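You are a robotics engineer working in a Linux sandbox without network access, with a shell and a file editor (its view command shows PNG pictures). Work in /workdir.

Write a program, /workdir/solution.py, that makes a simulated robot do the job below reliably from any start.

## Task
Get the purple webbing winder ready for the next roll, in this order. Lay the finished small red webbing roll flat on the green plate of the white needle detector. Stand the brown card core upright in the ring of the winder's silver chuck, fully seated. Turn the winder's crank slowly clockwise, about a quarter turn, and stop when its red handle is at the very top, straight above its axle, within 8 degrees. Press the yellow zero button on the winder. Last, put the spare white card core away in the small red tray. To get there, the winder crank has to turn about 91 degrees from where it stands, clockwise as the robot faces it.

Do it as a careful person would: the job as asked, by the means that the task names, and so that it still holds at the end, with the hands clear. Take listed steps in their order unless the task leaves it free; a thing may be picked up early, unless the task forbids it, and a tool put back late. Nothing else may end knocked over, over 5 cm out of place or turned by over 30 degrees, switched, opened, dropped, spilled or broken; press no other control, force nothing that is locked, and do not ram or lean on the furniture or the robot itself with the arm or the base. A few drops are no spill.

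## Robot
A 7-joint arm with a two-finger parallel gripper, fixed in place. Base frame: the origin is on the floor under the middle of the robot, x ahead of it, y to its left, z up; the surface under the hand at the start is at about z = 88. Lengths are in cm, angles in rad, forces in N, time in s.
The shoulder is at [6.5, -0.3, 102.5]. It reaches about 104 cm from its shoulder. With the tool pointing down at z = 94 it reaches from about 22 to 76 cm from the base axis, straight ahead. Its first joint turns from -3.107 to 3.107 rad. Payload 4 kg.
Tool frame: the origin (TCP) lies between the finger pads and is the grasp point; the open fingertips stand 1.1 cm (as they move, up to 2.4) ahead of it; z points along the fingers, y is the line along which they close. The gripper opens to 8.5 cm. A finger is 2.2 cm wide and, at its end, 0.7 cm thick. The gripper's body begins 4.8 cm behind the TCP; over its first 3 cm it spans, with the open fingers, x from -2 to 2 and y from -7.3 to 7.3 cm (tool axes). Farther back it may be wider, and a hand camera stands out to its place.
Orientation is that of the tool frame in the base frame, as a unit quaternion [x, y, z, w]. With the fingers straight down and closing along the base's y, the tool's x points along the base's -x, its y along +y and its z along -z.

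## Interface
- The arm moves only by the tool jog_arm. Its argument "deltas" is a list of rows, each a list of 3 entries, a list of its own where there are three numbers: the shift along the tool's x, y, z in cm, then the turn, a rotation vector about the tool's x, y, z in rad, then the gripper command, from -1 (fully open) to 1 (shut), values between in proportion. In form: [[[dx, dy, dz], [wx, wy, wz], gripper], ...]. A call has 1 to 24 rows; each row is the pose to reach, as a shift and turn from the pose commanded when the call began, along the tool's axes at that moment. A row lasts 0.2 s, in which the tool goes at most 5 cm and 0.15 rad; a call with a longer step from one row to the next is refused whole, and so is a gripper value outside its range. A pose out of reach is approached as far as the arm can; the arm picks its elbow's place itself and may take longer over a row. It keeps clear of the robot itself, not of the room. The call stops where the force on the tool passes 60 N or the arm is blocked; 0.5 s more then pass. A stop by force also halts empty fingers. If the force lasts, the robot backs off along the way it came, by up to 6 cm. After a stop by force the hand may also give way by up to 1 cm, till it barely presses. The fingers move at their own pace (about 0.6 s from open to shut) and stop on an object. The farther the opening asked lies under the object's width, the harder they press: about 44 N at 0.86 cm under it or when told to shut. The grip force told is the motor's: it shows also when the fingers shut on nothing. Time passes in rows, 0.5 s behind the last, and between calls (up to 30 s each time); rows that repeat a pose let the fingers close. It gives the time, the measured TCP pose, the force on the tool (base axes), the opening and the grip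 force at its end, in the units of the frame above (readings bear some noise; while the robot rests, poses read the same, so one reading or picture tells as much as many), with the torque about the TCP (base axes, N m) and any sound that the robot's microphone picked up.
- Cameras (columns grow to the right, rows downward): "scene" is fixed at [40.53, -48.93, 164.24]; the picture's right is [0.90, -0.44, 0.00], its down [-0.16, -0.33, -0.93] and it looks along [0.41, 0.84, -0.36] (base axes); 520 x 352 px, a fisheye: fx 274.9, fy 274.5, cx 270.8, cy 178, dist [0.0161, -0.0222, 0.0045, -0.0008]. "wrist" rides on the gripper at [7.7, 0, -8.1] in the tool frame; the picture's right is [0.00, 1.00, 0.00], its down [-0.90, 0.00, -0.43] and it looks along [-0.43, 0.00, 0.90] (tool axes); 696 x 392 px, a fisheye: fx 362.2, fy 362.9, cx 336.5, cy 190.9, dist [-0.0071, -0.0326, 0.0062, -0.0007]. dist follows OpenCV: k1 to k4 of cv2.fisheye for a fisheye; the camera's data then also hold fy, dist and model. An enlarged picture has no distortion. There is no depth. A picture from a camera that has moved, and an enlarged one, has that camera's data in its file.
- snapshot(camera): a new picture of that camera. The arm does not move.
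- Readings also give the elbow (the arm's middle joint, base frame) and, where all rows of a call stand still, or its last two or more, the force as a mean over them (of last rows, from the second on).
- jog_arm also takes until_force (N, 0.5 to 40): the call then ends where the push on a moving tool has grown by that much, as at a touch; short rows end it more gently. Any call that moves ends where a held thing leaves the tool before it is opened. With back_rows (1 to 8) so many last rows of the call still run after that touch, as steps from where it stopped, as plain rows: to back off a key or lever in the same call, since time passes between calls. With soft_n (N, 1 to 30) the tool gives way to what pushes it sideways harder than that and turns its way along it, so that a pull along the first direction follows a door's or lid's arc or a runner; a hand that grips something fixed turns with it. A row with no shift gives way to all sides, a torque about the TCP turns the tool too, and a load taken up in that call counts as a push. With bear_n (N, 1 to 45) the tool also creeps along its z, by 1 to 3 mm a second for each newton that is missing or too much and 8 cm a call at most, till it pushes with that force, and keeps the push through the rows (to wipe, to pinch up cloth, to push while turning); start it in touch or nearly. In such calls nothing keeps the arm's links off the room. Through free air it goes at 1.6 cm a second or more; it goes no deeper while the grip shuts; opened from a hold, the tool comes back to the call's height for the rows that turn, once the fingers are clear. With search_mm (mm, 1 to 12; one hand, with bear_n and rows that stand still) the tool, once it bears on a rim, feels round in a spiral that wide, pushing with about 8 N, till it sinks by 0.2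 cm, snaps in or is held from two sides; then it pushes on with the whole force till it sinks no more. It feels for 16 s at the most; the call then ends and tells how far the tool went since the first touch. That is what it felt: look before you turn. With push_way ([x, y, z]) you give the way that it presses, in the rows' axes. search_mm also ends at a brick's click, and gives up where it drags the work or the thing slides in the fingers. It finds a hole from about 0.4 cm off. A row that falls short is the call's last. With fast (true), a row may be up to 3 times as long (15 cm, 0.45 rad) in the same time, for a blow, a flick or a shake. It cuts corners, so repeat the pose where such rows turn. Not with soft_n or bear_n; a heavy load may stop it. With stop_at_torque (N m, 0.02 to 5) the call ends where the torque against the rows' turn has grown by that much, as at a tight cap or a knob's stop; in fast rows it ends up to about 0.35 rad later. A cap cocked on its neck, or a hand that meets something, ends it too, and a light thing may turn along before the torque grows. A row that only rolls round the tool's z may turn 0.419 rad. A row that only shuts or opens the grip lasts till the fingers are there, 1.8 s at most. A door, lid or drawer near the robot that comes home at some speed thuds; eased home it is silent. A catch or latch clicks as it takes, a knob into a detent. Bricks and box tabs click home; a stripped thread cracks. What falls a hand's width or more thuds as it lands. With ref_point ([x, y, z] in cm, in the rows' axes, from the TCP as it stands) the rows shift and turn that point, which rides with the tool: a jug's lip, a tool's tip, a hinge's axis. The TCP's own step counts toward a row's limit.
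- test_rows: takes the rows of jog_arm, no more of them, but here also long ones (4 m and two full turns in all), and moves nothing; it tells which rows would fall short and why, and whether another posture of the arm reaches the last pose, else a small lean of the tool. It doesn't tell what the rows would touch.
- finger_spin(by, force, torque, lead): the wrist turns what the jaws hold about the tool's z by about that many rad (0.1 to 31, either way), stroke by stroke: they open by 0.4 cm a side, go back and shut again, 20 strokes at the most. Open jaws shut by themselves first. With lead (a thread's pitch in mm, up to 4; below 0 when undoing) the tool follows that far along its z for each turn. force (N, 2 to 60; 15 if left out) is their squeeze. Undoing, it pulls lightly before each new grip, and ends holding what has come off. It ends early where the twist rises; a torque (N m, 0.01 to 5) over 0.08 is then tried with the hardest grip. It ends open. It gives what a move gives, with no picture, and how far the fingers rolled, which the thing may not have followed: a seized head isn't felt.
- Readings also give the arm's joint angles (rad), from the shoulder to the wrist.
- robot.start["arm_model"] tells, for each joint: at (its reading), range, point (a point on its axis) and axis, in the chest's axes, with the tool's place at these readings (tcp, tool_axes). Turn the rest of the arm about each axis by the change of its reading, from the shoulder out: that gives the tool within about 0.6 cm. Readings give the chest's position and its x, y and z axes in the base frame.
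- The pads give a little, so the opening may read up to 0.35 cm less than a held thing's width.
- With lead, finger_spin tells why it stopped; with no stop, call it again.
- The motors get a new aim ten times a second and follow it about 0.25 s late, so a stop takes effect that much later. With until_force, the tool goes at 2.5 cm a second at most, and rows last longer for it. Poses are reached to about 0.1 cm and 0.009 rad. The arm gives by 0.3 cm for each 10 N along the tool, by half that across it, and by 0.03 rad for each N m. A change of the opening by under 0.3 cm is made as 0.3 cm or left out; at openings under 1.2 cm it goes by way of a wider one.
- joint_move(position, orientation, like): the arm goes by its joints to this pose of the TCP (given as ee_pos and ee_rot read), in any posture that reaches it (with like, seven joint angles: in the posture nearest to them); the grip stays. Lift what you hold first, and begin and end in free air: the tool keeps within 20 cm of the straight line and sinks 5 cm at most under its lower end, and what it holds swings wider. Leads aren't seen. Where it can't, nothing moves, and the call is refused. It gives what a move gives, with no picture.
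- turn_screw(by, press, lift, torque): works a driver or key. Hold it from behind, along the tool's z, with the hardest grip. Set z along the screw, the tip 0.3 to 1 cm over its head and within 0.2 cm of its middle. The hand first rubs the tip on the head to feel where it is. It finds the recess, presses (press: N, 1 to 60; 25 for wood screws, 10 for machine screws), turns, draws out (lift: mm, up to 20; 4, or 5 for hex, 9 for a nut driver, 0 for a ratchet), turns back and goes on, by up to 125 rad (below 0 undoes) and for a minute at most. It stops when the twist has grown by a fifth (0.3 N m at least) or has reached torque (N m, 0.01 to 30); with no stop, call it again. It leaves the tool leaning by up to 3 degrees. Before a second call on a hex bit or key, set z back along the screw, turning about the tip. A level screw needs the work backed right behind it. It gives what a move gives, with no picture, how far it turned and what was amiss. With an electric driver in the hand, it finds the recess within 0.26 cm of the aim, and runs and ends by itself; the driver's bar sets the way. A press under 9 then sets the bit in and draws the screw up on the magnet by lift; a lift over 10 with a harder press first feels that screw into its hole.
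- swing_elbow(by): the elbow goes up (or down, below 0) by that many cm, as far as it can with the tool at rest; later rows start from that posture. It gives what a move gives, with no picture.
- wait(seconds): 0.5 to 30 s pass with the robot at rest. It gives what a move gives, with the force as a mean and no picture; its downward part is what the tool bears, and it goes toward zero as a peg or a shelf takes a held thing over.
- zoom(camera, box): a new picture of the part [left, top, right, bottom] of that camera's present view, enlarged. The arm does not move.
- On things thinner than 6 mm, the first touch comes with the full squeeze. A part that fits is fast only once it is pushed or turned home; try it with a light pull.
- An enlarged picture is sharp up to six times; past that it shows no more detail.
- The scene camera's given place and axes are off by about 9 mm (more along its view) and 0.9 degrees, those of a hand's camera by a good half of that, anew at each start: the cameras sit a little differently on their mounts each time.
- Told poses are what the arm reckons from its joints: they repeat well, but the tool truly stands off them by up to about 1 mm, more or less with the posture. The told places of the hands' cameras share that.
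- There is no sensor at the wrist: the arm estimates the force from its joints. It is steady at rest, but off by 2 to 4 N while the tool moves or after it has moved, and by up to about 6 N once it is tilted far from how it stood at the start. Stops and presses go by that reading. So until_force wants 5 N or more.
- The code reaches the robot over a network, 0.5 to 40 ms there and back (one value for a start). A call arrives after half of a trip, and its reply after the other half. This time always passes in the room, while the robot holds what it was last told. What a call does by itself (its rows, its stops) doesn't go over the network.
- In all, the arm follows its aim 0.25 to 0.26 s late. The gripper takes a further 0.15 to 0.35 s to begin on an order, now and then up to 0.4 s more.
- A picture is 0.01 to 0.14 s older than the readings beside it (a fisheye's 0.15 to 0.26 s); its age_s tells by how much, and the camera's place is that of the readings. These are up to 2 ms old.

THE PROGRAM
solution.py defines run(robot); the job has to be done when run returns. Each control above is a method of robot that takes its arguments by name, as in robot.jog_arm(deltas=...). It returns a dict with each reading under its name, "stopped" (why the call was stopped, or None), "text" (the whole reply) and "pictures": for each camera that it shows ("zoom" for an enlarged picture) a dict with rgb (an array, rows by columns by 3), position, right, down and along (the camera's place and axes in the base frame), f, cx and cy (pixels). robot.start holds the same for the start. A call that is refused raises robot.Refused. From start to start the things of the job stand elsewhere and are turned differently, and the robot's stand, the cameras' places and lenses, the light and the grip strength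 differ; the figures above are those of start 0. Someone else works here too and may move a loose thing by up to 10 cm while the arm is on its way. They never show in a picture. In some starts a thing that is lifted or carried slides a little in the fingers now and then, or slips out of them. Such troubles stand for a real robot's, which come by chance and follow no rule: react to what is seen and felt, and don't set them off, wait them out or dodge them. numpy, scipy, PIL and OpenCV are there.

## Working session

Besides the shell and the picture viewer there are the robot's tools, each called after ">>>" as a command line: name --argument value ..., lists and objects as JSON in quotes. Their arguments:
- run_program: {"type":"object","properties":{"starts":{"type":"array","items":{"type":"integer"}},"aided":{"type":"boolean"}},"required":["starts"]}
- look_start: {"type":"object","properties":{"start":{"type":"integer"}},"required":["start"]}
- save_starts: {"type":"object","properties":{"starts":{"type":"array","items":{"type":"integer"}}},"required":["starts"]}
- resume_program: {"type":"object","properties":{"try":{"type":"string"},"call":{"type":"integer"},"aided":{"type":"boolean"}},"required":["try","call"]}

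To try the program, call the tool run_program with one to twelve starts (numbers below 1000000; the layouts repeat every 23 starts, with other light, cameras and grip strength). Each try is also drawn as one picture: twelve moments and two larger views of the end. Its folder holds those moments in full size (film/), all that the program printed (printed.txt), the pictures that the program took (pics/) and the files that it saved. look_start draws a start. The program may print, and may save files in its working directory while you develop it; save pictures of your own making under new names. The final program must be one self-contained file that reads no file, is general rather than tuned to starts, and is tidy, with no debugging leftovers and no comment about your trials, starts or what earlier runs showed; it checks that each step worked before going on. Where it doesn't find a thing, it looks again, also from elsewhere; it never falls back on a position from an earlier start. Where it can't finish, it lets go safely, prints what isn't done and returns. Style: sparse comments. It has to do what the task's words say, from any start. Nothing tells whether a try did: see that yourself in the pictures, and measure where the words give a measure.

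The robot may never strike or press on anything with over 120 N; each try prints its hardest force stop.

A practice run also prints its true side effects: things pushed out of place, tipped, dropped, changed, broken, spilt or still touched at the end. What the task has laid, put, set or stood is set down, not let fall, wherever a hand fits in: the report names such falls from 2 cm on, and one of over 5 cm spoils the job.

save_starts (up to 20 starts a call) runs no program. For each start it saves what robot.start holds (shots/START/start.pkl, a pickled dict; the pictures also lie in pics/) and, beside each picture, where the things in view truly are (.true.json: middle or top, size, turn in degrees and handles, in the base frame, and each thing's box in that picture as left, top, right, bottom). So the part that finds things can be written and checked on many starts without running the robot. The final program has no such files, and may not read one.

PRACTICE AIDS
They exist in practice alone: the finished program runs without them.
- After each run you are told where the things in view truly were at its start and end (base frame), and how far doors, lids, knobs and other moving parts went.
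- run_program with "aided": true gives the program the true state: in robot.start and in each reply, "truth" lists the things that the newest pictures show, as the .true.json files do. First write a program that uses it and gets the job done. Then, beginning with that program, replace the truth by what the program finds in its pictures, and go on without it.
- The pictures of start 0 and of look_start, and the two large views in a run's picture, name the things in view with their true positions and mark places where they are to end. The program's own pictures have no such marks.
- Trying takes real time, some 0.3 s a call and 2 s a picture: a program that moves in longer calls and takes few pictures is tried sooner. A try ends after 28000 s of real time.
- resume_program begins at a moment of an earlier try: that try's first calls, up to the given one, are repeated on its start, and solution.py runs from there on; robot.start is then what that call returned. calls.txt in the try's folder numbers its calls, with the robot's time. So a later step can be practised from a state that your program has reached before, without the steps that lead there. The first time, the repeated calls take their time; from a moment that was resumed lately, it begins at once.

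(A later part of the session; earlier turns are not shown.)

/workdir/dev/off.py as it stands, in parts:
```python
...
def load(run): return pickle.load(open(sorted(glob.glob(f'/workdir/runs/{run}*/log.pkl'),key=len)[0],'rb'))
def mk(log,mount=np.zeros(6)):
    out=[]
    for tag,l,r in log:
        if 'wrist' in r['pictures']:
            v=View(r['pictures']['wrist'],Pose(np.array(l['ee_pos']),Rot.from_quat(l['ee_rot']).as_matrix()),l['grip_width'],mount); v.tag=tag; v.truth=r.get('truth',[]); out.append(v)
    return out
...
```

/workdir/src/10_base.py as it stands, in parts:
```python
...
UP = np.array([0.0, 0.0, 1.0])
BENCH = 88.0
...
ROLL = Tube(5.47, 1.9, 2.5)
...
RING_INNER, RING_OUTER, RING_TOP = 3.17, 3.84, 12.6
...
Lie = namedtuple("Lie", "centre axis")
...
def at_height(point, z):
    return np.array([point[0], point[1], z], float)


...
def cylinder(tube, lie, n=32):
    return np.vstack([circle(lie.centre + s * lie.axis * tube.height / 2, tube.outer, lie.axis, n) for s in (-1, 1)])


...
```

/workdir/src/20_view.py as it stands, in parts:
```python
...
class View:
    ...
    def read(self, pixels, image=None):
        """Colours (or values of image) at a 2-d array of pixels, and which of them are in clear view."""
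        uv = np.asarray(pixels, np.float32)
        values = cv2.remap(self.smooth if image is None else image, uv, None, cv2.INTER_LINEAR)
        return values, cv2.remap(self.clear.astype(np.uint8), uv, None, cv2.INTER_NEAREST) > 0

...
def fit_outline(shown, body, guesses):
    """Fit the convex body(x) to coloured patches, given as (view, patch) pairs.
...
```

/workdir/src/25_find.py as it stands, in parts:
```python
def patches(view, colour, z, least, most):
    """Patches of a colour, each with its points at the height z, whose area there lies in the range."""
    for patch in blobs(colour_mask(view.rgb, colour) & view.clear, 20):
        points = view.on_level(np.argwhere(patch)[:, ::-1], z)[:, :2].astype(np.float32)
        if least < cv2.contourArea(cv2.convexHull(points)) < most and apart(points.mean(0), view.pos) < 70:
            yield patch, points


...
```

```bash
cd /workdir; sed -n 1,330p src/40_job.py
```

```text
Grip = namedtuple("Grip", "pose opening squeeze width merit")
Hold = namedtuple("Hold", "name lie grip")
HOME = Pose(np.array([40, 10, BENCH + 46]), hand(0, 28))


def in_tool(pose, lie):
    return Lie((lie.centre - pose.pos) @ pose.axes, lie.axis @ pose.axes)


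def in_base(pose, lie):
    return Lie(pose.carry(lie.centre), pose.axes @ lie.axis)


def backed(pose, by):
    return pose.shifted(-by * pose.axes[:, 2])


def line(first, last, step):
    n = int(np.linalg.norm(last.pos - first.pos) / step) + 1
    return [Pose(pos, last.axes) for pos in np.linspace(first.pos, last.pos, n + 1)[1:]]


def wall_grips(tube, lie):
    """Grips with one finger in a tube's hole: they can be firm without crushing it."""
    top = lie.axis * np.copysign(1, lie.axis[2])
    bite, wall = min(2.7, tube.height - 0.5), tube.outer - tube.inner
    for tilt, yaw in product((0, 12, 24), range(0, 360, 15)):
        axes = upright_to(top) @ hand(yaw, tilt)
        middle = lie.centre + (tube.height - bite) / 2 * top - (tip_reach(wall) - bite / 2) * axes[:, 2]
        for side in (-1, 1):
            pose = Pose(middle + side * (tube.inner + wall / 2) * axes[:, 1], axes)
            yield Grip(pose, wall + 2.3, 0.0, wall, -0.01 * tilt)


def girth_grips(tube, lie):
    """Light grips across a tube on its side, slanted so that the hand can stand it up."""
    width = 2 * tube.outer
    for top in (lie.axis, -lie.axis):
        frame = turn("z", direction(top)) @ turn("y", np.degrees(np.arccos(top[2])))
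        for tilt, spin, back in product((35, 45, 55, 65, 80, 95), (0, 20, -20), (0.4, 1.1)):
            for axes in (frame @ hand(spin, tilt), frame @ hand(spin + 180, -tilt)):
                yield Grip(backed(Pose(lie.centre + 0.8 * top, axes), back), width + 1.9, width - 0.3, width,
                           -0.005 * (abs(tilt - 45) + abs(spin)) - 0.3 * back)


def end_grips(tube, lie):
    """Light grips on both ends of a tube that lies against something."""
    for side, tilt in product((90, -90), (0, 20, -20, 40, -40)):
        axes = hand(direction(lie.axis) + side, tilt)
        yield Grip(backed(Pose(lie.centre, axes), 1.6), tube.height + 1.9, tube.height - 0.3, tube.height,
                   -0.4 - 0.005 * abs(tilt))


def grips(tube, lie):
    if slant(lie.axis) < 55:
        yield from wall_grips(tube, lie)
    if slant(lie.axis) > 35 and tube == CORE:
        yield from girth_grips(tube, lie)
    if slant(lie.axis) > 80 and tube == CORE:
        yield from end_grips(tube, lie)


class Scout:
    """Moves the hand about and keeps track of where things are."""

    def __init__(self, robot):
        self.arm = Arm(robot)
        self.mount = np.zeros(6)
        self.room = self.winder = self.plate = self.tray = self.wood = self.crank = self.hold = None
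        self.lies, self.views, self.unsure, self.fallen = {}, [], set(), set()

    def balls(self):
        if not self.hold:
            return hand_balls(self.arm.opening)
        return np.vstack([hand_balls(self.hold.grip.width), tube_balls(TUBES[self.hold.name], self.hold.lie)])

    def route(self, goal, balls):
        """Rows up, across and down, at the least height that keeps well off everything, or None."""
        arm, start = self.arm, self.arm.pose
        ends = self.room.clearance(balls, [start, goal]) - 0.2
        for margin, z in product((1.0, 0.2), np.arange(max(start.pos[2], goal.pos[2]), BENCH + 55, 2)):
            first, last = (arm.within_reach(Pose(at_height(pose.pos, z), pose.axes)) for pose in (start, goal))
            up, across, down = arm.between(start, first), arm.between(first, last), arm.between(last, goal)
            if (arm.reaches(up[1:] + across + down) and self.room.clearance(balls, across) > margin + 1.3
                    and self.room.clearance(balls, arm.between(start, first, 1) + arm.between(last, goal, 1))
                    > min(margin, ends)):
                return up + up[-1:] + across + across[-1:] + down
        return None

    def travel(self, goal):
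        arm = self.arm
        rows = arm.posture(goal) and (self.route(goal, self.balls()) if self.room else arm.between(arm.pose, goal))
        if not rows:
            raise NoWay("there is no clear way for the hand")
        arrived = arm.follow(rows)
        self.check_hold()
        if not arrived:
            raise (NoWay if "out of reach" in arm.now["text"] else Mishap)("the hand was stopped on its way")
        arm.raise_elbow()

    def check_hold(self):
        if self.hold and not self.arm.holds(self.hold.grip.width):
            name, lie = self.hold.name, in_base(self.arm.pose, self.hold.lie)
            self.hold = None
            self.lies[name] = Lie(at_height(lie.centre, BENCH + 10), UP)
            self.unsure.add(name)
            self.fallen.add(name)
            raise Mishap(f"the {name} slipped out of the fingers")

    def look(self):
        view = self.arm.look(self.mount)
        self.check_hold()
        if self.hold:
            tube, lie = TUBES[self.hold.name], in_base(view.tool, self.hold.lie)
            if tube == CORE:
                fit = measure_tube([view], tube, lie)
                if fit.good(0.3, 0.75) and not alike(fit.x, lie, 0.3, 3):
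                    lie = fit.x
                    self.hold = self.hold._replace(lie=in_tool(view.tool, lie))
            view.hide(cylinder(tube, lie), 0.5)
        if self.room:
            self.room.note(view)
        self.views = self.views[-24:] + [view]
        return view

    def look_at(self, target, distance, yaw=0, tilt=28):
        for farther in (0, 3, 6, 10):
            pose = self.arm.viewpoint(target, distance + farther, yaw, tilt)
            if not self.room or self.room.clearance(self.balls(), [pose]) > 2.5:
                self.travel(pose)
                return self.look()
        raise NoWay("there is no room to look from")

    def beside(self, target):
        """Stations that look past the target, to its left, to its right and short of it."""
        bearing = self.arm.bearing(target)
        points = [target + 10 * heading(bearing + way) for way in (98, -98, 180)]
        return [(point, 26, bearing - self.arm.bearing(point)) for point in points]

    def tour(self, stations):
        for station in stations:
            try:
                yield self.look_at(*station)
            except NoWay:
                continue

    def search(self, what, finder, near=None, recent=0, aslant=False):
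        """The finder's result in one of the recent views, else in new ones: near the place, then all over."""
        stations = [] if near is None or aslant else [(near, 27)]
        if near is not None:
            stations += self.beside(near) + [(near, 27, yaw, 45) for yaw in (-60, 60)]
        stations += [(at_height(self.arm.shoulder + reach * heading(bearing), BENCH), distance, yaw, tilt)
                     for reach, distance, yaw, tilt in ((45, 42, 0, 28), (62, 42, 0, 48), (42, 36, -70, 25),
                                                        (56, 36, 70, 25))
                     for bearing in (60, 30, 0, -30)]
        for view in chain(self.views[::-1][:recent], self.tour(stations)):
            found = finder(view)
            if found is not None:
                return found
        raise Failed(f"the {what} was not found")

    def survey(self):
        arm = self.arm
        arm.move(arm.pose.shifted(max(0, BENCH + 34 - arm.pose.pos[2]) * UP))
        arm.swing(HOME)
        self.look()

        def roll_on_chuck(view):
            return find_roll(view, BENCH + RING_TOP + ROLL.height / 2)

        chuck = at_height(self.search(RED, roll_on_chuck, recent=1).centre, BENCH)
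        front = chuck - 10 * heading(arm.bearing(chuck)) + 10 * heading(arm.bearing(chuck) + 110)
        for turned in (0, 25, -25):
            for station in ((front, 42, 70 + turned, 18), (chuck + 12 * UP, 34, turned - 10, 50),
                            (front, 42, turned - 80, 18)):
                self.look_at(*station)
            self.mount, sound = calibrate(self.views[-7:], front)
            if sound:
                break
        else:
            raise Failed("the camera could not be calibrated")
        for view in self.views:
            view.remount(self.mount)
        self.wood = np.median(np.concatenate(
            [tint(view.smooth[colour_mask(view.rgb, "brown") & view.clear]) for view in self.views]), 0)

        roll = self.search(RED, roll_on_chuck, chuck + 15 * UP, recent=4)
        chuck = at_height(roll.centre, BENCH)
        button = self.search("zero button", lambda view: find_button(view, chuck),
                             chuck + BUTTON_TOP * UP + 8 * heading(arm.bearing(chuck)), recent=4)
        crank_views = self.views[-3:]
        middle, yaw, _ = self.search("green plate", find_plate, recent=99)
        self.look_at(middle - 12 * heading(yaw), 40, 0, 42)
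        self.plate = self.search("green plate", find_plate, recent=99)

        self.room = Room(chuck, self.wood)
        for view in self.views:
            self.room.note(view)
        self.room.solids["robot"] = [rod_solid(arm.shoulder - 10 * UP, UP, 7.5, 40)]
        self.room.put("detector", detector_solids(*self.plate))
        self.note_winder(chuck, button)
        self.remember(RED, roll)
        self.measure_crank(crank_views)
        self.locate_tray(recent=99)
        for name in (BROWN, WHITE):
            self.remember(name, self.search(name, lambda view: self.spot(name, view, BENCH + CORE.height / 2),
                                            recent=99))

    def note_winder(self, chuck, button):
        self.winder = Winder(chuck, button)
        self.room.put("winder", self.winder.solids())

    def note_crank(self, angle):
        self.crank = angle
        handle, *rest = self.winder.crank_solids(angle)
        self.room.put("handle", [handle])
        self.room.put(CRANK, rest)

    def remember(self, name, lie):
        self.lies[name] = lie
        self.room.put(name, [rod_solid(*lie, TUBES[name].outer, TUBES[name].height)])

    def spot(self, name, view, z):
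        """Where the roll or a core stands upright in this view with its middle at the height z, or None."""
        if name == RED:
            return find_roll(view, z)
        for kind, lie in find_cores(view, z, self.wood):
            if (kind == name and (self.room.gap(circle(lie.centre, 4.5)) > 0).mean() > 0.25
                    and self.room.distance(lie.centre, [name, "clutter"]) > 1):
                return lie
        return None

    def suspects(self, name, view):
        """The lies in which the roll or a core seems to show in one view, the likeliest first."""
        tube, tried = TUBES[name], []

        def likely(lie):
            return (self.winder.inland(lie.centre) > -1 and self.room.distance(lie.centre, [name, "clutter"]) > 0.3
                    and self.room.distance(lie.centre, [name]) < tube.outer + 1.5
                    and (name == RED or core_kind(view, lie, self.wood) == name))

        def guesses():
            yield 0.6, [self.lies[name]]
            if name != RED:
                yield 0.75, [lie for _, lie in find_cores(view, BENCH + CORE.height / 2, self.wood)]
            yield 0.75, roll_guesses(view) if name == RED else core_guesses(view)

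        for least, batch in guesses():
            fits = [measure_tube([view], tube, guess) for guess in batch if likely(guess)]
            for fit in sorted(fits, key=lambda fit: -fit.met):
                if fit.good(0.5, least) and likely(fit.x) and not any(alike(fit.x, lie, 1, 25) for lie in tried):
                    tried.append(fit.x)
                    yield fit.x

    def confirm(self, name, view, rough):
        """The lie near the rough one that fits both this view and a new one from aside, or None."""
        sight, expected = unit(rough.centre - view.pos), self.lies[name]
        starts = [Lie(rough.centre + deeper * sight, rough.axis) for deeper in (0, 1.5, -1.5)]
        starts += [expected] if alike(rough, expected, 3, 40) else []
        for other in islice(self.tour(sorted(self.beside(rough.centre), key=lambda station: -station[0] @ sight)), 2):
            fit = max((measure_tube([view, other], TUBES[name], start) for start in starts), key=lambda fit: fit.met)
            if (fit.good(0.6, 0.68 if alike(fit.x, expected, 0.7, 6) else 0.78)
                    and unit(fit.x.centre - other.pos) @ sight < np.cos(np.radians(14))):
                return fit.x if slant(fit.x.axis) > 3 else Lie(fit.x.centre, UP)
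        return None

    def examine(self, name):
        """Find the roll or a core, however it lies."""
        def finder(view):
            found = (self.confirm(name, view, rough) for rough in islice(self.suspects(name, view), 2))
            return next(filter(None, found), None)

        self.remember(name, self.search(name, finder, self.lies[name].centre, aslant=True))

    def locate_tray(self, recent=0):
        self.tray = self.search(TRAY, find_tray, self.tray and self.tray[0] + TRAY_SIZE[2] * UP, recent)
        self.room.put(TRAY, tray_solids(*self.tray))

    def measure_crank(self, views=()):
        target = self.winder.point([HANDLE_X, 0, AXLE_HEIGHT + 3])
        stations = [(target + side * self.winder.axes[:, 1], 27, yaw, tilt)
                    for yaw, tilt in ((-self.arm.bearing(target), 25), (50, 35), (-60, 35)) for side in (10, -10)]
        fresh, views = self.tour(stations), list(views)
        while len(views) < 2 or (angle := find_handle(views, self.winder)) is None:
            views = views[-1:] + [next(fresh, None)]
            if views[-1] is None:
                raise Failed("the crank's handle was not found")
        self.note_crank(angle)

    def doubt_surroundings(self):
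        places = {TRAY: self.tray[0], **{name: lie.centre for name, lie in self.lies.items()}}
        self.unsure |= {CRANK, *(name for name, place in places.items() if apart(place, self.arm.pose.pos) < 15)}

    def take_stock(self):
        """Look again at whatever may have moved; what has fallen comes first."""
        if self.arm.twisted():
            self.travel(HOME)
            self.arm.swing(HOME)
        for name in sorted((RED, WHITE, TRAY, BROWN, CRANK), key=lambda name: name in self.room.solids):
            if name in self.unsure:
                {TRAY: self.locate_tray, CRANK: self.measure_crank}.get(name, partial(self.examine, name))()
                self.unsure.remove(name)


class Carrier(Scout):
    """Takes the roll and the cores and sets them down."""

    OVERHEAD = {RED: 2.5, BROWN: RING_TOP - PLATTER_TOP + 1.8, WHITE: TRAY_SIZE[2] + 2}

    def placings(self, name, held, opening, spots):
        """Poses that give a thing, held so, the lie of one of the spots, the best first."""
        level = upright_to(hand(0, 0) @ held.axis * -np.copysign(1, held.axis[2])).T @ hand(0, 0)
        hand_only, thing = hand_balls(opening), tube_balls(TUBES[name], held)
        options = []
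        for (rank, spot), yaw in product(enumerate(spots), range(-180, 180, 15)):
            axes = upright_to(spot.axis) @ turn("z", yaw) @ level
            pose = Pose(spot.centre - axes @ held.centre, axes)
            over = pose.shifted(self.OVERHEAD[name] * UP)
            if self.arm.reaches([pose, over, backed(pose, 4)]):
                gap = min(self.room.clearance(hand_only, [pose, backed(pose, 2), backed(pose, 4), over], [name]),
                          self.room.clearance(thing, [over], [name]))
                if gap > 0.1:
                    options.append((min(gap, 1.2) - 0.05 * rank - 0.001 * abs(self.arm.polar(pose)[3]), pose))
        return [pose for _, pose in sorted(options, key=lambda option: -option[0])]

    def way_out(self, name, grip, held):
        """The gap and the rows of the clearest way to lift a thing free, straight up or after a shift aside."""
        tube, but = TUBES[name], [name, "bench"]
```

```bash
cd /workdir; sed -n 331,620p src/40_job.py
```

```text
        thing = tube_balls(tube, held)
        balls = np.vstack([hand_balls(grip.width), thing])
        overlap = max(0, 0.3 - self.room.clearance(thing, [grip.pose], but))
        raised, options = grip.pose.shifted(1.2 * UP), []
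        for aside in [np.zeros(3), *circle(0, 2, n=8), *circle(0, 4.5, n=12), *circle(0, 7, n=12)]:
            rows = line(raised, raised.shifted(aside), 0.8)
            rows += line(rows[-1], self.arm.within_reach(rows[-1].shifted(tube.height * UP)), 0.8)
            if self.arm.reaches(rows):
                onward = line(rows[-1], rows[-1].shifted(10 * UP), 1.5)
                gap = self.room.clearance(balls, rows + onward, but) + overlap
                options.append((min(gap, 1.0) - 0.03 * np.linalg.norm(aside), [raised] + rows))
                if gap > 1:
                    break
        return max(options, key=lambda option: option[0], default=(-1, None))

    def plan_grip(self, name, spots):
        """The grip and way out that leave the most room and let the thing be set down on one of the spots."""
        lie, ranked = self.lies[name], []
        for grip in grips(TUBES[name], lie):
            way_in = [backed(grip.pose, by) for by in (0, 1.2, 2.5, 4.5, HOVER)]
            if self.arm.reaches([way_in[0], way_in[-1], grip.pose.shifted(1.2 * UP)]):
                balls = hand_balls(grip.opening)
                gap = min(self.room.clearance(balls, way_in, [name, "bench"]),
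                          2 * self.room.clearance(balls, way_in[:1], [name]))
                if gap > 0:
                    ranked.append((min(gap, 1.2) + grip.merit - 0.001 * abs(self.arm.polar(grip.pose)[3]), grip))
        best, placeable = (-9, None, None), {}
        for merit, grip in sorted(ranked, key=lambda option: -option[0]):
            if merit <= best[0] + 0.25:
                break
            held = in_tool(grip.pose, lie)
            kind = tuple(np.round(np.r_[held], 1))
            if kind not in placeable:
                placeable[kind] = bool(self.placings(name, held, grip.opening, spots))
            if placeable[kind]:
                room_out, rows = self.way_out(name, grip, held)
                if (room_out > 0 and merit + room_out - 1 > best[0]
                        and self.route(backed(grip.pose, HOVER), hand_balls(grip.opening))):
                    best = (merit + room_out - 1, grip, rows)
        if best[1] is None:
            raise NoWay(f"there is no room to take the {name}")
        return best[1:]

    def approach(self, name, spots):
        """Bring the open fingers over a thing that is seen to be still there; returns the grip and way out."""
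        for attempt in range(5):
            lie = self.lies[name]
            grip, way_out = self.plan_grip(name, spots)
            self.arm.opening = grip.opening
            self.travel(backed(grip.pose, HOVER))
            seen = self.spot(name, self.look(), lie.centre[2]) if slant(lie.axis) < 3 else lie
            if seen is None and attempt == 0:
                self.examine(name)
                continue
            self.remember(name, seen or lie)
            shift = self.lies[name].centre - lie.centre
            if np.linalg.norm(shift) < 0.6:
                return grip._replace(pose=grip.pose.shifted(shift)), [row.shifted(shift) for row in way_out]
        raise Mishap(f"the {name} does not stay in its place")

    def take(self, name, spots):
        arm = self.arm
        grip, way_out = self.approach(name, spots)
        arm.move(backed(grip.pose, HOVER - 2))
        if arm.follow(line(arm.pose, grip.pose, 0.4), until_force=8):
            arm.grip(grip.squeeze)
        if not arm.holds(grip.width):
            arm.grip(grip.opening)
            arm.move(backed(grip.pose, HOVER), 1.5)
            raise Mishap(f"the fingers missed the {name}")
        self.hold = Hold(name, in_tool(grip.pose, self.lies[name]), grip)
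        del self.room.solids[name]
        lifted = arm.follow(way_out)
        self.check_hold()
        if not lifted:
            raise Mishap(f"the {name} caught on something")

    def bring(self, spots):
        """Carry the held thing over one of the spots; returns the pose that sets it down there."""
        name, held, grip = self.hold
        for pose in self.placings(name, held, grip.opening, spots)[:6]:
            try:
                self.travel(pose.shifted(self.OVERHEAD[name] * UP))
                return pose
            except NoWay:
                continue
        raise NoWay(f"there is no room to set the {name} down")

    def lower(self, pose):
        """Lower the held thing till it touches; returns by how much the hand is then above the pose."""
        arm, near = self.arm, pose.shifted(1.6 * UP)
        arm.move(Pose(at_height(pose.pos, arm.pose.pos[2]), pose.axes))
        arm.follow(line(arm.pose, near, 0.45) + line(near, pose.shifted(-1.2 * UP), 0.2), until_force=7)
        self.check_hold()
        return arm.pose.pos[2] - pose.pos[2]

    def release(self):
        (name, held, grip), arm = self.hold, self.arm
        arm.grip(grip.opening)
        self.hold = None
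        self.remember(name, in_base(arm.pose, held))
        self.unsure.add(name)
        arm.move(backed(arm.pose, 4), 1.5)

    def set_down(self, spots, in_tray=False):
        """Set the held thing on one of spots(), once a look shows it and its place as planned."""
        name, arm = self.hold.name, self.arm
        for attempt in range(5):
            planned, held = spots(), self.hold.lie
            pose = self.bring(planned)
            view = self.look()
            if in_tray and (attempt == 0 or find_tray(view)):
                self.locate_tray(recent=1)
            shift = spots()[0].centre - planned[0].centre
            if (held is self.hold.lie and np.linalg.norm(shift) < 0.6
                    and np.linalg.norm(arm.pose.pos - pose.pos) < self.OVERHEAD[name] + 0.5):
                break
        else:
            raise Mishap(f"the {name} or its place keeps moving")
        pose = pose.shifted(shift)
        if self.lower(pose) > (2 if name == RED else 0.65):
            arm.move(Pose(at_height(arm.pose.pos, pose.pos[2] + self.OVERHEAD[name]), pose.axes), 1.5)
            raise Mishap(f"the {name} met something on its way down")
        self.release()

    def spare_spots(self, name, lying=False):
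        """Free places on the bench near a thing, for it to stand or to lie crosswise to the arm."""
        tube, centre = TUBES[name], self.lies[name].centre
        grid = level_grid(at_height(centre, BENCH + (tube.outer if lying else tube.height / 2)), 30, 5).reshape(-1, 3)
        room = np.minimum(self.room.distance(grid, [name, "bench"]), self.winder.inland(grid)) - tube.outer
        merits = np.minimum(room, 9) - 0.1 * np.linalg.norm(grid - centre, axis=1)
        return [Lie(grid[i], heading(self.arm.bearing(grid[i]) + side) if lying else UP)
                for i in np.argsort(-merits)[:6] if room[i] > 3 for side in ((90, -90) if lying else (0,))]

    def put(self, name, spots, in_tray=False):
        """Take a thing to one of spots(); one that cannot go straight there is moved to where it can."""
        self.fallen.discard(name)
        for places in (spots, partial(self.spare_spots, name), partial(self.spare_spots, name, name != RED)):
            try:
                if not self.hold:
                    self.take(name, places())
                return self.set_down(places, in_tray and places is spots)
            except NoWay:
                continue
        raise NoWay(f"there is no room to move the {name}")

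    def let_go(self):
        """Set down whatever is held, on the bench or else right below, and lift the hand clear."""
        arm = self.arm
        with suppress(Failed):
            if self.hold:
                self.set_down(partial(self.spare_spots, self.hold.name))
        with suppress(Failed):
            if self.hold:
                arm.move(Pose(at_height(arm.pose.pos, BENCH), arm.pose.axes), 0.45, until_force=7)
                self.release()
            arm.move(arm.within_reach(Pose(at_height(arm.pose.pos, max(arm.pose.pos[2], BENCH + 28)), arm.pose.axes)))


class Job(Carrier):
    def __init__(self, robot):
        super().__init__(robot)
        self.zeroed = False
        self.steps = [("laying the red roll on the green plate", self.roll_is_laid, self.lay_roll),
                      ("seating the brown core in the chuck", self.core_is_seated, self.seat_core),
                      ("turning the crank's handle to the top", self.crank_is_up, self.turn_crank),
                      ("pressing the zero button", lambda: self.zeroed, self.press_zero),
                      ("putting the white core in the red tray", self.core_is_stowed, self.stow_core)]
        self.open_steps = self.steps

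    def roll_is_laid(self):
        (middle, yaw, size), (centre, axis) = self.plate, self.lies[RED]
        local = (centre - middle) @ turn("z", yaw)
        return (RED not in self.fallen and slant(axis) < 7 and abs(local[2] - ROLL.height / 2) < 0.6
                and all(abs(local[:2]) < size / 2 - ROLL.outer))

    def lay_roll(self):
        middle, yaw, size = self.plate
        self.put(RED, lambda: [Lie(middle + ROLL.height / 2 * UP - nearer * heading(yaw), UP)
                               for nearer in (2, 4, 6, 0) if nearer + ROLL.outer + 1 < size[0] / 2])

    def core_is_seated(self):
        (centre, axis), seat = self.lies[BROWN], self.winder.seat
        return (BROWN not in self.fallen and slant(axis) < 9 and apart(centre, seat) < 0.9
                and abs(centre[2] - seat[2]) < 0.5)

    def seat_core(self):
        winder = self.winder
        if self.hold or apart(self.lies[BROWN].centre, winder.seat) > PLATTER_RADIUS + CORE.height:
            chuck = self.search("chuck", lambda view: find_chuck(view, winder.chuck), winder.seat - 2 * UP)
            self.note_winder(chuck, winder.button)
        self.unsure.add(CRANK)
        self.put(BROWN, lambda: [Lie(self.winder.seat, UP)])

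    def crank_is_up(self):
        return abs(self.crank - 90) < (5.5 if self.zeroed else 3)

    def plan_stroke(self, stroke):
        """Rows to the handle, then along its arc; the hand rolls with it so that the pads need not slide."""
        winder, options = self.winder, []
        steps = np.linspace(0, stroke, int(abs(stroke) / 1.95) + 2)
        for lean, tilt, x in product((0, 12, -12, 24, -24), (15, 25, 5), (-12.8, -14.2, -15.6)):
            arc = [backed(Pose(winder.handle(self.crank + turned, x),
                               winder.axes @ turn("x", lean + turned - stroke / 2) @ hand(0, tilt)), 0.3)
                   for turned in steps]
            way_in, way_out = ([backed(pose, by) for by in np.linspace(8, 0, 6)] for pose in (arc[0], arc[-1]))
            if self.arm.reaches(arc[::6] + way_in[:1] + way_out[:1]):
                gap = min(self.room.clearance(hand_balls(4.5), way_in, ["handle"]),
                          self.room.clearance(hand_balls(4.5), arc[::6] + way_out, ["handle", CRANK]))
                if gap > 0:
                    options.append((min(gap, 1.0) - 0.005 * (abs(lean) + abs(tilt - 15)), way_in, arc))
        if not options:
            raise NoWay("there is no room to turn the crank")
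        return max(options, key=lambda option: option[0])[1:]

    def turn_crank(self):
        arm, stroke = self.arm, float(np.clip(90 + HANDLE_LAG - self.crank, -100, 100))
        way_in, arc = self.plan_stroke(stroke)
        self.zeroed, arm.opening = False, 4.5
        self.unsure.add(CRANK)
        self.travel(way_in[0])
        if arm.follow(way_in[1:] + way_in[-1:]):
            arm.grip(1.6)
        turned = arm.holds(2 * HANDLE.outer) and arm.follow(arc[1:])
        arm.grip(4.5)
        arm.move(backed(arm.pose, 8), 1.6)
        if not turned:
            raise Mishap("the crank was not turned all the way")
        self.note_crank(self.crank + stroke)

    def press_zero(self):
        arm, winder = self.arm, self.winder
        for tilt in (25, 35, 45, 55):
            axes = hand(arm.bearing(winder.button), tilt)
            touch = Pose(winder.button - axes @ [-1.0, 0, tip_reach(0)], axes)
            if arm.posture(touch.shifted(4 * UP)):
                break
        arm.opening = 0
        self.travel(touch.shifted(3 * UP))
        arm.move(touch.shifted(0.6 * UP))
        arm.follow(line(arm.pose, touch.shifted(-0.9 * UP), 0.15), until_force=8)
        self.zeroed = "click" in arm.now["text"]
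        arm.move(touch.shifted(4 * UP), 2)
        if not self.zeroed:
            button = self.search("zero button", lambda view: find_button(view, winder.chuck), winder.button)
            self.note_winder(winder.chuck, button)
            raise Mishap("the zero button did not click")

    def core_is_stowed(self):
        local = (self.lies[WHITE].centre - self.tray[0]) @ turn("z", self.tray[1])
        return WHITE not in self.fallen and local[2] < 4.2 and all(abs(local[:2]) < TRAY_SIZE[:2] / 2 - 2)

    def stow_core(self):
        def spots():
            foot, yaw = self.tray
            return [Lie(foot + (TRAY_WALL + CORE.height / 2) * UP + aside * heading(yaw), UP)
                    for aside in (0, 1.5, -1.5)]

        self.unsure |= {RED, BROWN, TRAY, CRANK}
        self.put(WHITE, spots, in_tray=True)

    def work(self):
        """Do the first step that is not seen to be done, until none is left."""
        self.survey()
        for _ in range(20):
            try:
                if not self.hold:
                    self.take_stock()
                    self.open_steps = [step for step in self.steps if not step[1]()]
                if not self.open_steps:
                    return
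                self.open_steps[0][2]()
            except Mishap as mishap:
                print(f"Trying again: {mishap}.")
                self.doubt_surroundings()
        raise Failed("too many tries went wrong")


def run(robot):
    job = Job(robot)
    try:
        job.work()
    except Failed as failure:
        job.let_go()
        print(f"Gave up: {failure}. Not done: {'; '.join(step[0] for step in job.open_steps) or 'the last check'}.")
```

```bash
cd /workdir; cat dev/off.py; cat /tmp/v.py; cat build.sh; cat dev/rec.py dev/main3.py; cat runs/019_start100/printed.txt; cat runs/019_start111/printed.txt; ls runs/019_start100 runs/019_start100/pics
```

```text
import sys,glob,pickle,os
src=''.join(open(f).read() for f in sorted(glob.glob('/workdir/src/*.py')))
exec(compile(src,'sol','exec'))
def load(run): return pickle.load(open(sorted(glob.glob(f'/workdir/runs/{run}*/log.pkl'),key=len)[0],'rb'))
def mk(log,mount=np.zeros(6)):
    out=[]
    for tag,l,r in log:
        if 'wrist' in r['pictures']:
            v=View(r['pictures']['wrist'],Pose(np.array(l['ee_pos']),Rot.from_quat(l['ee_rot']).as_matrix()),l['grip_width'],mount); v.tag=tag; v.truth=r.get('truth',[]); out.append(v)
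    return out
def tr(vs,name):
    d={}
    for v in vs:
        for t in v.truth:
            if t['name']==name: d[tuple(t.get('centre',t.get('top')))]=t
    return list(d.values())
def grid(ims,c):
    h=max(i.shape[0] for i in ims); w=max(i.shape[1] for i in ims)
    r=(len(ims)+c-1)//c
    G=np.zeros((r*h,c*w,3),np.uint8)
    for k,i in enumerate(ims): G[k//c*h:k//c*h+i.shape[0],k%c*w:k%c*w+i.shape[1]]=i
    return G
np.set_printoptions(precision=2,suppress=True,linewidth=170)

def calibrated(run):
    f=f'/tmp/cal_{run}.pkl'
    V=mk(load(run))
    if not os.path.exists(f):
        c=find_roll(V[0],101.85).centre; pickle.dump(calibrate(V[:4],c+[-15,3,0]),open(f,'wb'))
    m,ok=pickle.load(open(f,'rb'))
    for v in V: v.remount(m)
    return V,m,ok
def draw(v,P,col=(0,255,0),im=None,k=2):
    if im is None: im=cv2.resize(v.rgb[:,:,::-1],None,fx=k,fy=k,interpolation=cv2.INTER_CUBIC)
    for p in v.project(np.reshape(P,(-1,3))): cv2.circle(im,(int(p[0]*k+(k-1)/2+.5),int(p[1]*k+(k-1)/2+.5)),1,col,-1)
    return im
exec(open('/workdir/dev/off.py').read())
run=sys.argv[1]; V=mk(load(run)); print(len(V))
a,b=int(sys.argv[2]),int(sys.argv[3])
ims=[]
for i in range(a,b):
    im=V[i].rgb[:,:,::-1].copy(); cv2.putText(im,str(i%len(V)),(10,30),0,1,(0,255,0),2); ims.append(im)
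G=grid(ims,int(sys.argv[4]) if len(sys.argv)>4 else 3)
k=min(1,1600/G.shape[1]); cv2.imwrite('/workdir/v/g.png',cv2.resize(G,None,fx=k,fy=k,interpolation=cv2.INTER_AREA))
#!/bin/bash
# usage: build.sh [inject-settings]
cd /workdir
if [ -n "$1" ]; then (cat src/*.py dev/rec.py dev/main3.py dev/main4.py; echo "$1") > solution.py; else cat src/*.py dev/rec.py dev/main3.py > solution.py; fi
python -c "import solution"

import pickle as _pk
class Rec:
    """dev: records snapshots with the last reading"""
    def __init__(s, robot):
        s._r=robot; s.start=robot.start; s.Refused=robot.Refused; s.log=[]; s.last=robot.start; s.tag=''
    def __getattr__(s, name):
        f=getattr(s._r,name)
        def g(**k):
            r=f(**k)
            if name in('snapshot','zoom'): s.log.append((s.tag,s.last,r))
            elif 'ee_pos' in r:
                s.last=r
                extra=[x for x in r['text'].split('\n') if x.split(':')[0] not in ('time_s','ee_pos','ee_rot','wrist_force','torque','grip_width','gripper_force','joint angles','elbow','chest position','chest axes',"joints allow a turn about the tool's z of")]
                s.trace.append((name,len(k.get('deltas',[])),{a:b for a,b in k.items() if a!='deltas'},r['time_s'],r['ee_pos'],r['wrist_force'],r['grip_width'],r['joint angles'],extra,len(s.log),[(t['name'][-4:],t['centre'],t.get('tilt')) for t in r.get('truth',[]) if t['name'] in('card core','small webbing roll','red tray')]))
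                s.states.append((r['time_s'],r['ee_pos'],r['ee_rot'],r['grip_width'],r.get('truth',[])))
            return r
        return g
    trace=[]; states=[]
    def save(s):
        _pk.dump(s.log,open('log.pkl','wb'))
        _pk.dump(s.states,open('states.pkl','wb'))
        open('trace.txt','w').write('\n'.join(' '.join(map(str,t)) for t in s.trace))
def T(r,name): return [t for t in r.get('truth',[]) if t['name']==name]
_run=run
_mt=measure_tube
def measure_tube(views,tube,guess):
    f=_mt(views,tube,guess)
    if len(views)>1: _pairs.append((round(f.met/max(f.seen,.01),2),round(f.seen,2)))
    return f
_pairs=[]; _out=[]
_ex=Scout.examine
def examine(s,name):
    n=len(s.arm.robot.log); _pairs.clear(); _ex(s,name); n=len(s.arm.robot.log)-n
    l=s.lies[name]
    if n>2 or slant(l.axis)>3 or name in s.fallen or _pairs[-1][0]<.8: print(' ex',name[0],l.centre,'s%.0f'%slant(l.axis),'v',n,'best',*max(_pairs))
Scout.examine=examine
_mc=Scout.measure_crank
def measure_crank(s,views=()):
    n=len(s.arm.robot.log); _mc(s,views); n=len(s.arm.robot.log)-n; _out.append('%.1f'%s.crank+'*'*(n-2))
Scout.measure_crank=measure_crank
def run(robot):
    np.set_printoptions(precision=1,suppress=True,legacy='1.25')
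    robot=Rec(robot)
    try: _run(robot)
    finally: robot.save(); print(' crank',*_out)
Gave up: the zero button was not found. Not done: laying the red roll on the green plate; seating the brown core in the chuck; turning the crank's handle to the top; pressing the zero button; putting the white core in the red tray.
 crank
Gave up: the zero button was not found. Not done: laying the red roll on the green plate; seating the brown core in the chuck; turning the crank's handle to the top; pressing the zero button; putting the white core in the red tray.
 crank
runs/019_start100:
calls.txt
film
film.png
log.pkl
pics
printed.txt
solution.py
states.pkl
trace.txt

runs/019_start100/pics:
000_scene.json
000_scene.png
000_wrist.json
000_wrist.png
005_wrist.json
005_wrist.png
008_wrist.json
008_wrist.png
012_wrist.json
012_wrist.png
015_wrist.json
015_wrist.png
019_wrist.json
019_wrist.png
024_wrist.json
024_wrist.png
028_wrist.json
028_wrist.png
032_wrist.json
032_wrist.png
036_wrist.json
036_wrist.png
040_wrist.json
040_wrist.png
043_wrist.json
043_wrist.png
047_wrist.json
047_wrist.png
050_wrist.json
050_wrist.png
054_wrist.json
054_wrist.png
061_wrist.json
061_wrist.png
065_wrist.json
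065_wrist.png
068_wrist.json
068_wrist.png
072_wrist.json
072_wrist.png
075_wrist.json
075_wrist.png
080_wrist.json
080_wrist.png
083_wrist.json
083_wrist.png
087_wrist.json
087_wrist.png
090_wrist.json
090_wrist.png
095_wrist.json
095_wrist.png
098_wrist.json
098_wrist.png
102_wrist.json
102_wrist.png
105_wrist.json
105_wrist.png
111_wrist.json
111_wrist.png
115_wrist.json
115_wrist.png
118_wrist.json
118_wrist.png
121_wrist.json
121_wrist.png
```

```bash
cd /workdir; python /tmp/v.py 019_start100 0 6 3; cp v/g.png v/g100.png; python /tmp/v.py 019_start111 0 6 3; cp v/g.png v/g111.png
```

```text
31
26
```

View /workdir/v/g100.png

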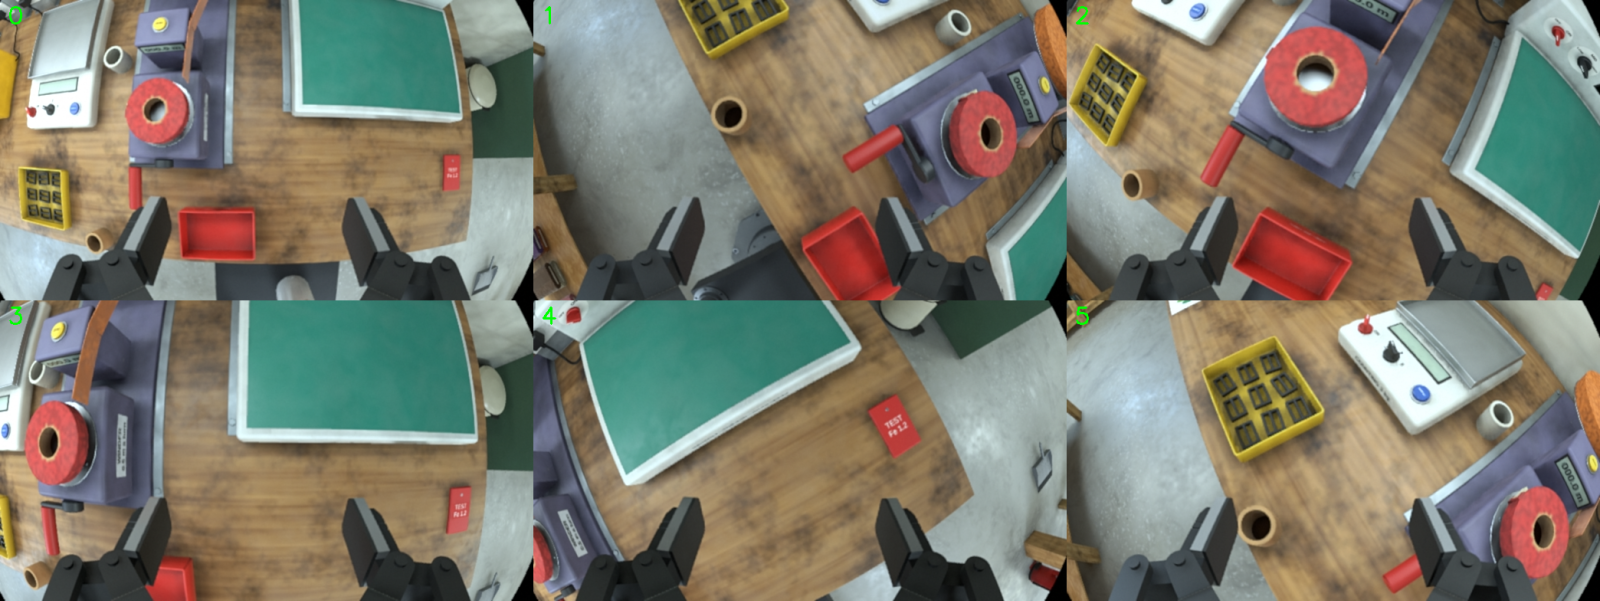

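View /workdir/v/g111.png

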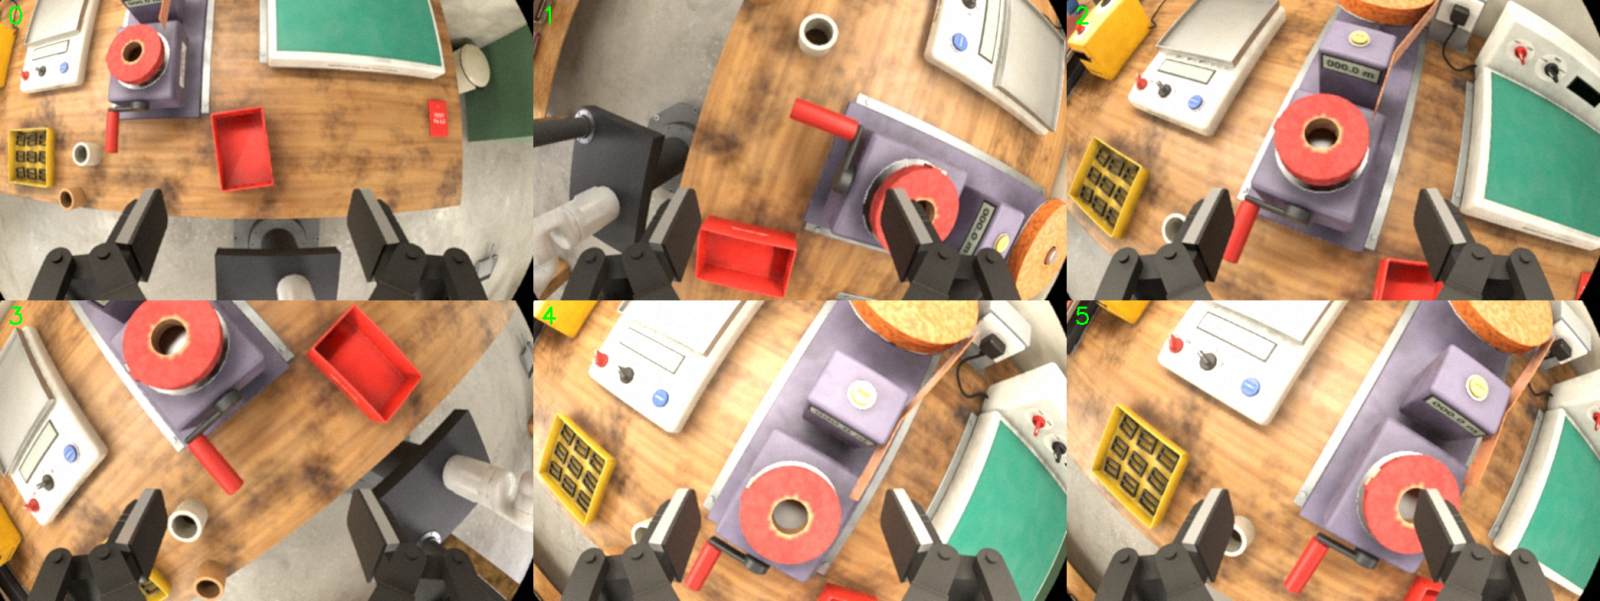

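```bash
cd /workdir; cat > /tmp/a.py <<'E'
exec(open('/workdir/dev/off.py').read())
for run in ('019_start100','019_start111'):
    V=mk(load(run))
    print(run,[ (t['name'],t.get('centre',t.get('top'))) for t in V[0].truth if 'roll' in t['name'] or 'zero' in t['name']])
    for i,v in enumerate(V):
        z=BENCH + RING_TOP + ROLL.height / 2
        fits=[fit_outline([(v, p)], lambda x:cylinder(ROLL, Lie(at_height(x, z), UP)), [pts.mean(0)]) for p,pts in patches(v,'red',z,45,220)]
        ys=[(pts.mean(0).round(1).tolist(), round(cv2.contourArea(cv2.convexHull(pts)),1)) for p,pts in patches(v,'yellow',104.9,0.3,12)]
        print(i,v.tool.pos,[(f.x.round(1).tolist(),round(f.seen,2),round(f.met/max(f.seen,.01),2)) for f in fits],ys[:3])
E
OMP_NUM_THREADS=1 python /tmp/a.py
```

```text
019_start100 [('small webbing roll', [50.8, 27.0, 101.8]), ('webbing winder zero button', [65.8, 27.0, 104.5])]
0 [ 40.    10.03 134.  ] [([31.1, 15.8], np.float64(0.93), np.float64(0.32)), ([51.0, 26.7], np.float64(1.0), np.float64(0.48))] [([33.599998474121094, 48.400001525878906], 2.6), ([65.30000305175781, 26.299999237060547], 0.8)]
1 [ 26.09  34.71 119.22] [([29.1, 24.1], np.float64(0.43), np.float64(0.46)), ([49.9, 27.2], np.float64(1.0), np.float64(0.44))] [([63.29999923706055, 27.399999618530273], 2.3)]
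2 [ 40.9   20.19 119.13] [([33.9, 19.4], np.float64(0.84), np.float64(0.38)), ([50.7, 26.8], np.float64(1.0), np.float64(0.43))] [([34.900001525878906, 47.099998474121094], 0.8), ([35.099998474121094, 50.599998474121094], 0.5)]
3 [ 46.12  -0.03 119.13] [([51.2, 26.1], np.float64(1.0), np.float64(0.45))] [([64.9000015258789, 25.200000762939453], 2.2)]
4 [ 40.77 -20.01 119.26] [([51.1, 25.6], np.float64(0.34), np.float64(0.69))] []
5 [ 29.43  40.5  115.7 ] [([49.3, 27.8], np.float64(0.55), np.float64(0.7))] [([63.099998474121094, 28.100000381469727], 2.6), ([30.299999237060547, 55.400001525878906], 0.3)]
6 [ 32.6   28.96 119.6 ] [([27.4, 22.6], np.float64(0.75), np.float64(0.28))] [([35.29999923706055, 47.900001525878906], 0.7), ([56.20000076293945, 66.0999984741211], 3.6)]
7 [ 37.41  22.78 119.89] [([50.5, 27.4], np.float64(1.0), np.float64(0.58))] [([64.5, 27.100000381469727], 3.1)]
8 [ 33.51  28.05 119.5 ] [([30.7, 20.4], np.float64(0.89), np.float64(0.41)), ([50.4, 26.9], np.float64(0.65), np.float64(0.65))] [([48.0, 62.5], 4.7), ([38.29999923706055, 45.400001525878906], 1.8)]
9 [ 54.05  28.87 121.18] [([51.3, 27.3], np.float64(1.0), np.float64(0.42))] [([39.70000076293945, 54.900001525878906], 0.6), ([42.0, 51.29999923706055], 0.5), ([42.20000076293945, 54.900001525878906], 0.5)]
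10 [ 47.77  36.76 120.04] [([50.6, 27.1], np.float64(0.7), np.float64(0.75))] [([39.70000076293945, 54.099998474121094], 0.7), ([42.400001525878906, 52.20000076293945], 0.4), ([65.0, 27.600000381469727], 0.3)]
11 [ 57.96  19.8  120.11] [([50.7, 27.1], np.float64(0.7), np.float64(0.76))] [([44.599998474121094, 52.599998474121094], 0.6)]
12 [ 45.45  23.78 120.11] [([50.9, 27.1], np.float64(1.0), np.float64(0.49)), ([32.4, 20.4], np.float64(0.53), np.float64(0.44))] []
13 [ 49.93  35.37 119.22] [([50.8, 27.1], np.float64(0.76), np.float64(0.62))] [([64.9000015258789, 27.200000762939453], 1.4)]
14 [ 57.79  22.27 119.18] [([50.6, 27.2], np.float64(0.75), np.float64(0.65))] []
15 [ 26.1   34.67 119.18] [([29.2, 24.0], np.float64(0.42), np.float64(0.52)), ([49.9, 27.2], np.float64(1.0), np.float64(0.44))] [([63.29999923706055, 27.399999618530273], 2.2)]
16 [ 40.63  20.12 119.31] [([33.8, 19.3], np.float64(0.88), np.float64(0.39)), ([50.8, 26.9], np.float64(1.0), np.float64(0.44))] [([35.0, 50.599998474121094], 0.7), ([34.79999923706055, 47.20000076293945], 0.7)]
17 [ 46.1   -0.01 119.14] [([51.2, 26.1], np.float64(1.0), np.float64(0.47))] [([64.80000305175781, 25.5], 2.4)]
18 [ 40.73 -20.13 119.21] [([51.1, 25.7], np.float64(0.34), np.float64(0.71))] []
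19 [ 29.42  40.48 115.66] [([49.4, 27.7], np.float64(0.55), np.float64(0.69))] [([63.20000076293945, 28.100000381469727], 2.7)]
20 [ 46.48  23.41 115.67] [([50.9, 27.5], np.float64(1.0), np.float64(0.51))] [([64.5, 26.700000762939453], 2.3), ([36.599998474121094, 46.400001525878906], 0.4)]
21 [ 52.74  -0.07 115.81] [([50.9, 25.6], np.float64(0.59), np.float64(0.49))] [([65.0999984741211, 24.899999618530273], 1.4)]
22 [ 46.42 -23.35 115.71] [] []
23 [ 23.78  36.83 113.4 ] [([27.4, 24.5], np.float64(0.89), np.float64(0.31))] []
24 [ 39.88  23.11 113.46] [([50.4, 27.3], np.float64(0.85), np.float64(0.53)), ([32.0, 18.9], np.float64(0.73), np.float64(0.28))] [([49.599998474121094, 57.20000076293945], 6.8), ([63.70000076293945, 26.299999237060547], 2.0)]
25 [ 46.82   3.03 113.35] [] []
26 [ 42.85 -17.76 113.42] [] []
27 [ 36.21  46.01 113.48] [] [([33.20000076293945, 55.20000076293945], 0.4), ([32.5, 55.400001525878906], 0.3), ([33.20000076293945, 58.400001525878906], 0.3)]
28 [ 55.08  24.82 113.4 ] [([50.6, 26.9], np.float64(0.86), np.float64(0.51)), ([37.7, 21.4], np.float64(0.66), np.float64(0.36))] []
29 [ 60.89  -3.09 113.41] [([40.2, 11.9], np.float64(0.9), np.float64(0.34))] []
30 [ 51.93 -30.09 113.31] [] []
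019_start111 [('small webbing roll', [60.8, 32.0, 101.8]), ('webbing winder zero button', [75.8, 32.0, 104.5])]
0 [ 39.99   9.98 133.97] [([43.8, 12.6], np.float64(1.0), np.float64(0.24)), ([61.2, 31.7], np.float64(1.0), np.float64(0.75))] []
1 [ 44.65  33.69 119.5 ] [([44.0, 20.6], np.float64(0.66), np.float64(0.34))] []
2 [ 49.03  27.38 119.78] [([61.3, 32.1], np.float64(1.0), np.float64(1.0))] [([44.20000076293945, 54.900001525878906], 0.5), ([47.0, 54.79999923706055], 0.5), ([47.79999923706055, 58.400001525878906], 0.6)]
3 [ 45.42  32.76 119.57] [([45.8, 18.1], np.float64(1.0), np.float64(0.34)), ([61.0, 31.5], np.float64(0.78), np.float64(0.82))] []
4 [ 64.07  33.77 121.07] [([61.4, 32.4], np.float64(1.0), np.float64(0.64))] [([54.900001525878906, 58.20000076293945], 0.7), ([54.0, 58.29999923706055], 0.6), ([54.900001525878906, 61.900001525878906], 0.6)]
5 [ 57.98  41.75 120.16] [([61.1, 32.3], np.float64(0.71), np.float64(0.93))] [([52.599998474121094, 57.5], 0.8), ([51.79999923706055, 57.5], 0.8), ([51.79999923706055, 61.0], 0.7)]
6 [ 67.82  24.55 120.03] [([61.2, 32.2], np.float64(0.73), np.float64(0.94))] [([56.5, 54.29999923706055], 0.5), ([55.599998474121094, 54.400001525878906], 0.3)]
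7 [ 55.43  28.85 120.19] [([61.1, 32.2], np.float64(1.0), np.float64(1.0)), ([49.5, 16.8], np.float64(0.32), np.float64(0.51))] [([50.79999923706055, 56.099998474121094], 0.6), ([51.599998474121094, 56.20000076293945], 0.5), ([51.599998474121094, 59.599998474121094], 0.5)]
8 [ 58.52  39.15 119.13] [([61.3, 31.8], np.float64(0.84), np.float64(1.0)), ([48.8, 20.8], np.float64(0.49), np.float64(0.29))] []
9 [ 65.91  26.42 119.22] [([60.7, 32.4], np.float64(0.84), np.float64(0.99))] [([49.599998474121094, 56.70000076293945], 2.2), ([54.400001525878906, 54.70000076293945], 0.7), ([18.799999237060547, 60.599998474121094], 2.1)]
10 [ 26.05  34.63 119.02] [([60.5, 32.5], np.float64(1.0), np.float64(0.73))] []
11 [ 40.74  20.15 119.17] [([44.4, 14.6], np.float64(0.77), np.float64(0.37))] [([45.900001525878906, 55.79999923706055], 0.5), ([43.20000076293945, 52.29999923706055], 0.4), ([45.099998474121094, 55.900001525878906], 0.5)]
12 [ 46.14  -0.04 119.21] [([46.1, 9.9], np.float64(0.74), np.float64(0.27)), ([61.2, 31.2], np.float64(1.0), np.float64(0.49))] []
13 [ 40.71 -20.05 119.18] [([3.9, -44.4], np.float64(0.36), np.float64(0.26))] []
14 [ 29.33  40.5  115.67] [([60.6, 32.6], np.float64(1.0), np.float64(0.74))] [([37.0, 58.599998474121094], 0.3), ([38.900001525878906, 62.0], 0.4)]
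15 [ 46.59  23.46 115.6 ] [([61.1, 32.0], np.float64(1.0), np.float64(0.88))] [([43.5, 51.400001525878906], 0.4), ([44.29999923706055, 51.29999923706055], 0.4), ([46.20000076293945, 51.29999923706055], 0.4)]
16 [ 52.74   0.04 115.73] [([61.2, 31.6], np.float64(0.79), np.float64(0.61))] [([75.30000305175781, 30.399999618530273], 0.8)]
17 [ 46.4  -23.33 115.7 ] [] []
18 [ 23.78  36.91 113.42] [([39.3, 19.8], np.float64(0.49), np.float64(0.44))] []
19 [ 39.89  23.2  113.4 ] [([44.0, 15.7], np.float64(1.0), np.float64(0.3)), ([60.9, 31.4], np.float64(1.0), np.float64(0.55))] []
20 [ 46.95   3.14 113.42] [([45.9, 7.8], np.float64(0.79), np.float64(0.39))] []
21 [ 42.88 -17.81 113.35] [] []
22 [ 36.02  46.   113.46] [] [([35.79999923706055, 58.099998474121094], 0.4), ([35.099998474121094, 58.099998474121094], 0.4), ([37.599998474121094, 58.099998474121094], 0.3)]
23 [ 55.12  24.82 113.33] [([60.6, 32.3], np.float64(0.97), np.float64(0.77))] [([73.9000015258789, 31.700000762939453], 0.7)]
24 [ 60.95  -3.02 113.57] [([50.4, 9.5], np.float64(1.0), np.float64(0.34))] []
25 [ 51.99 -30.1  113.47] [([48.2, -1.2], np.float64(0.79), np.float64(0.3))] []
```

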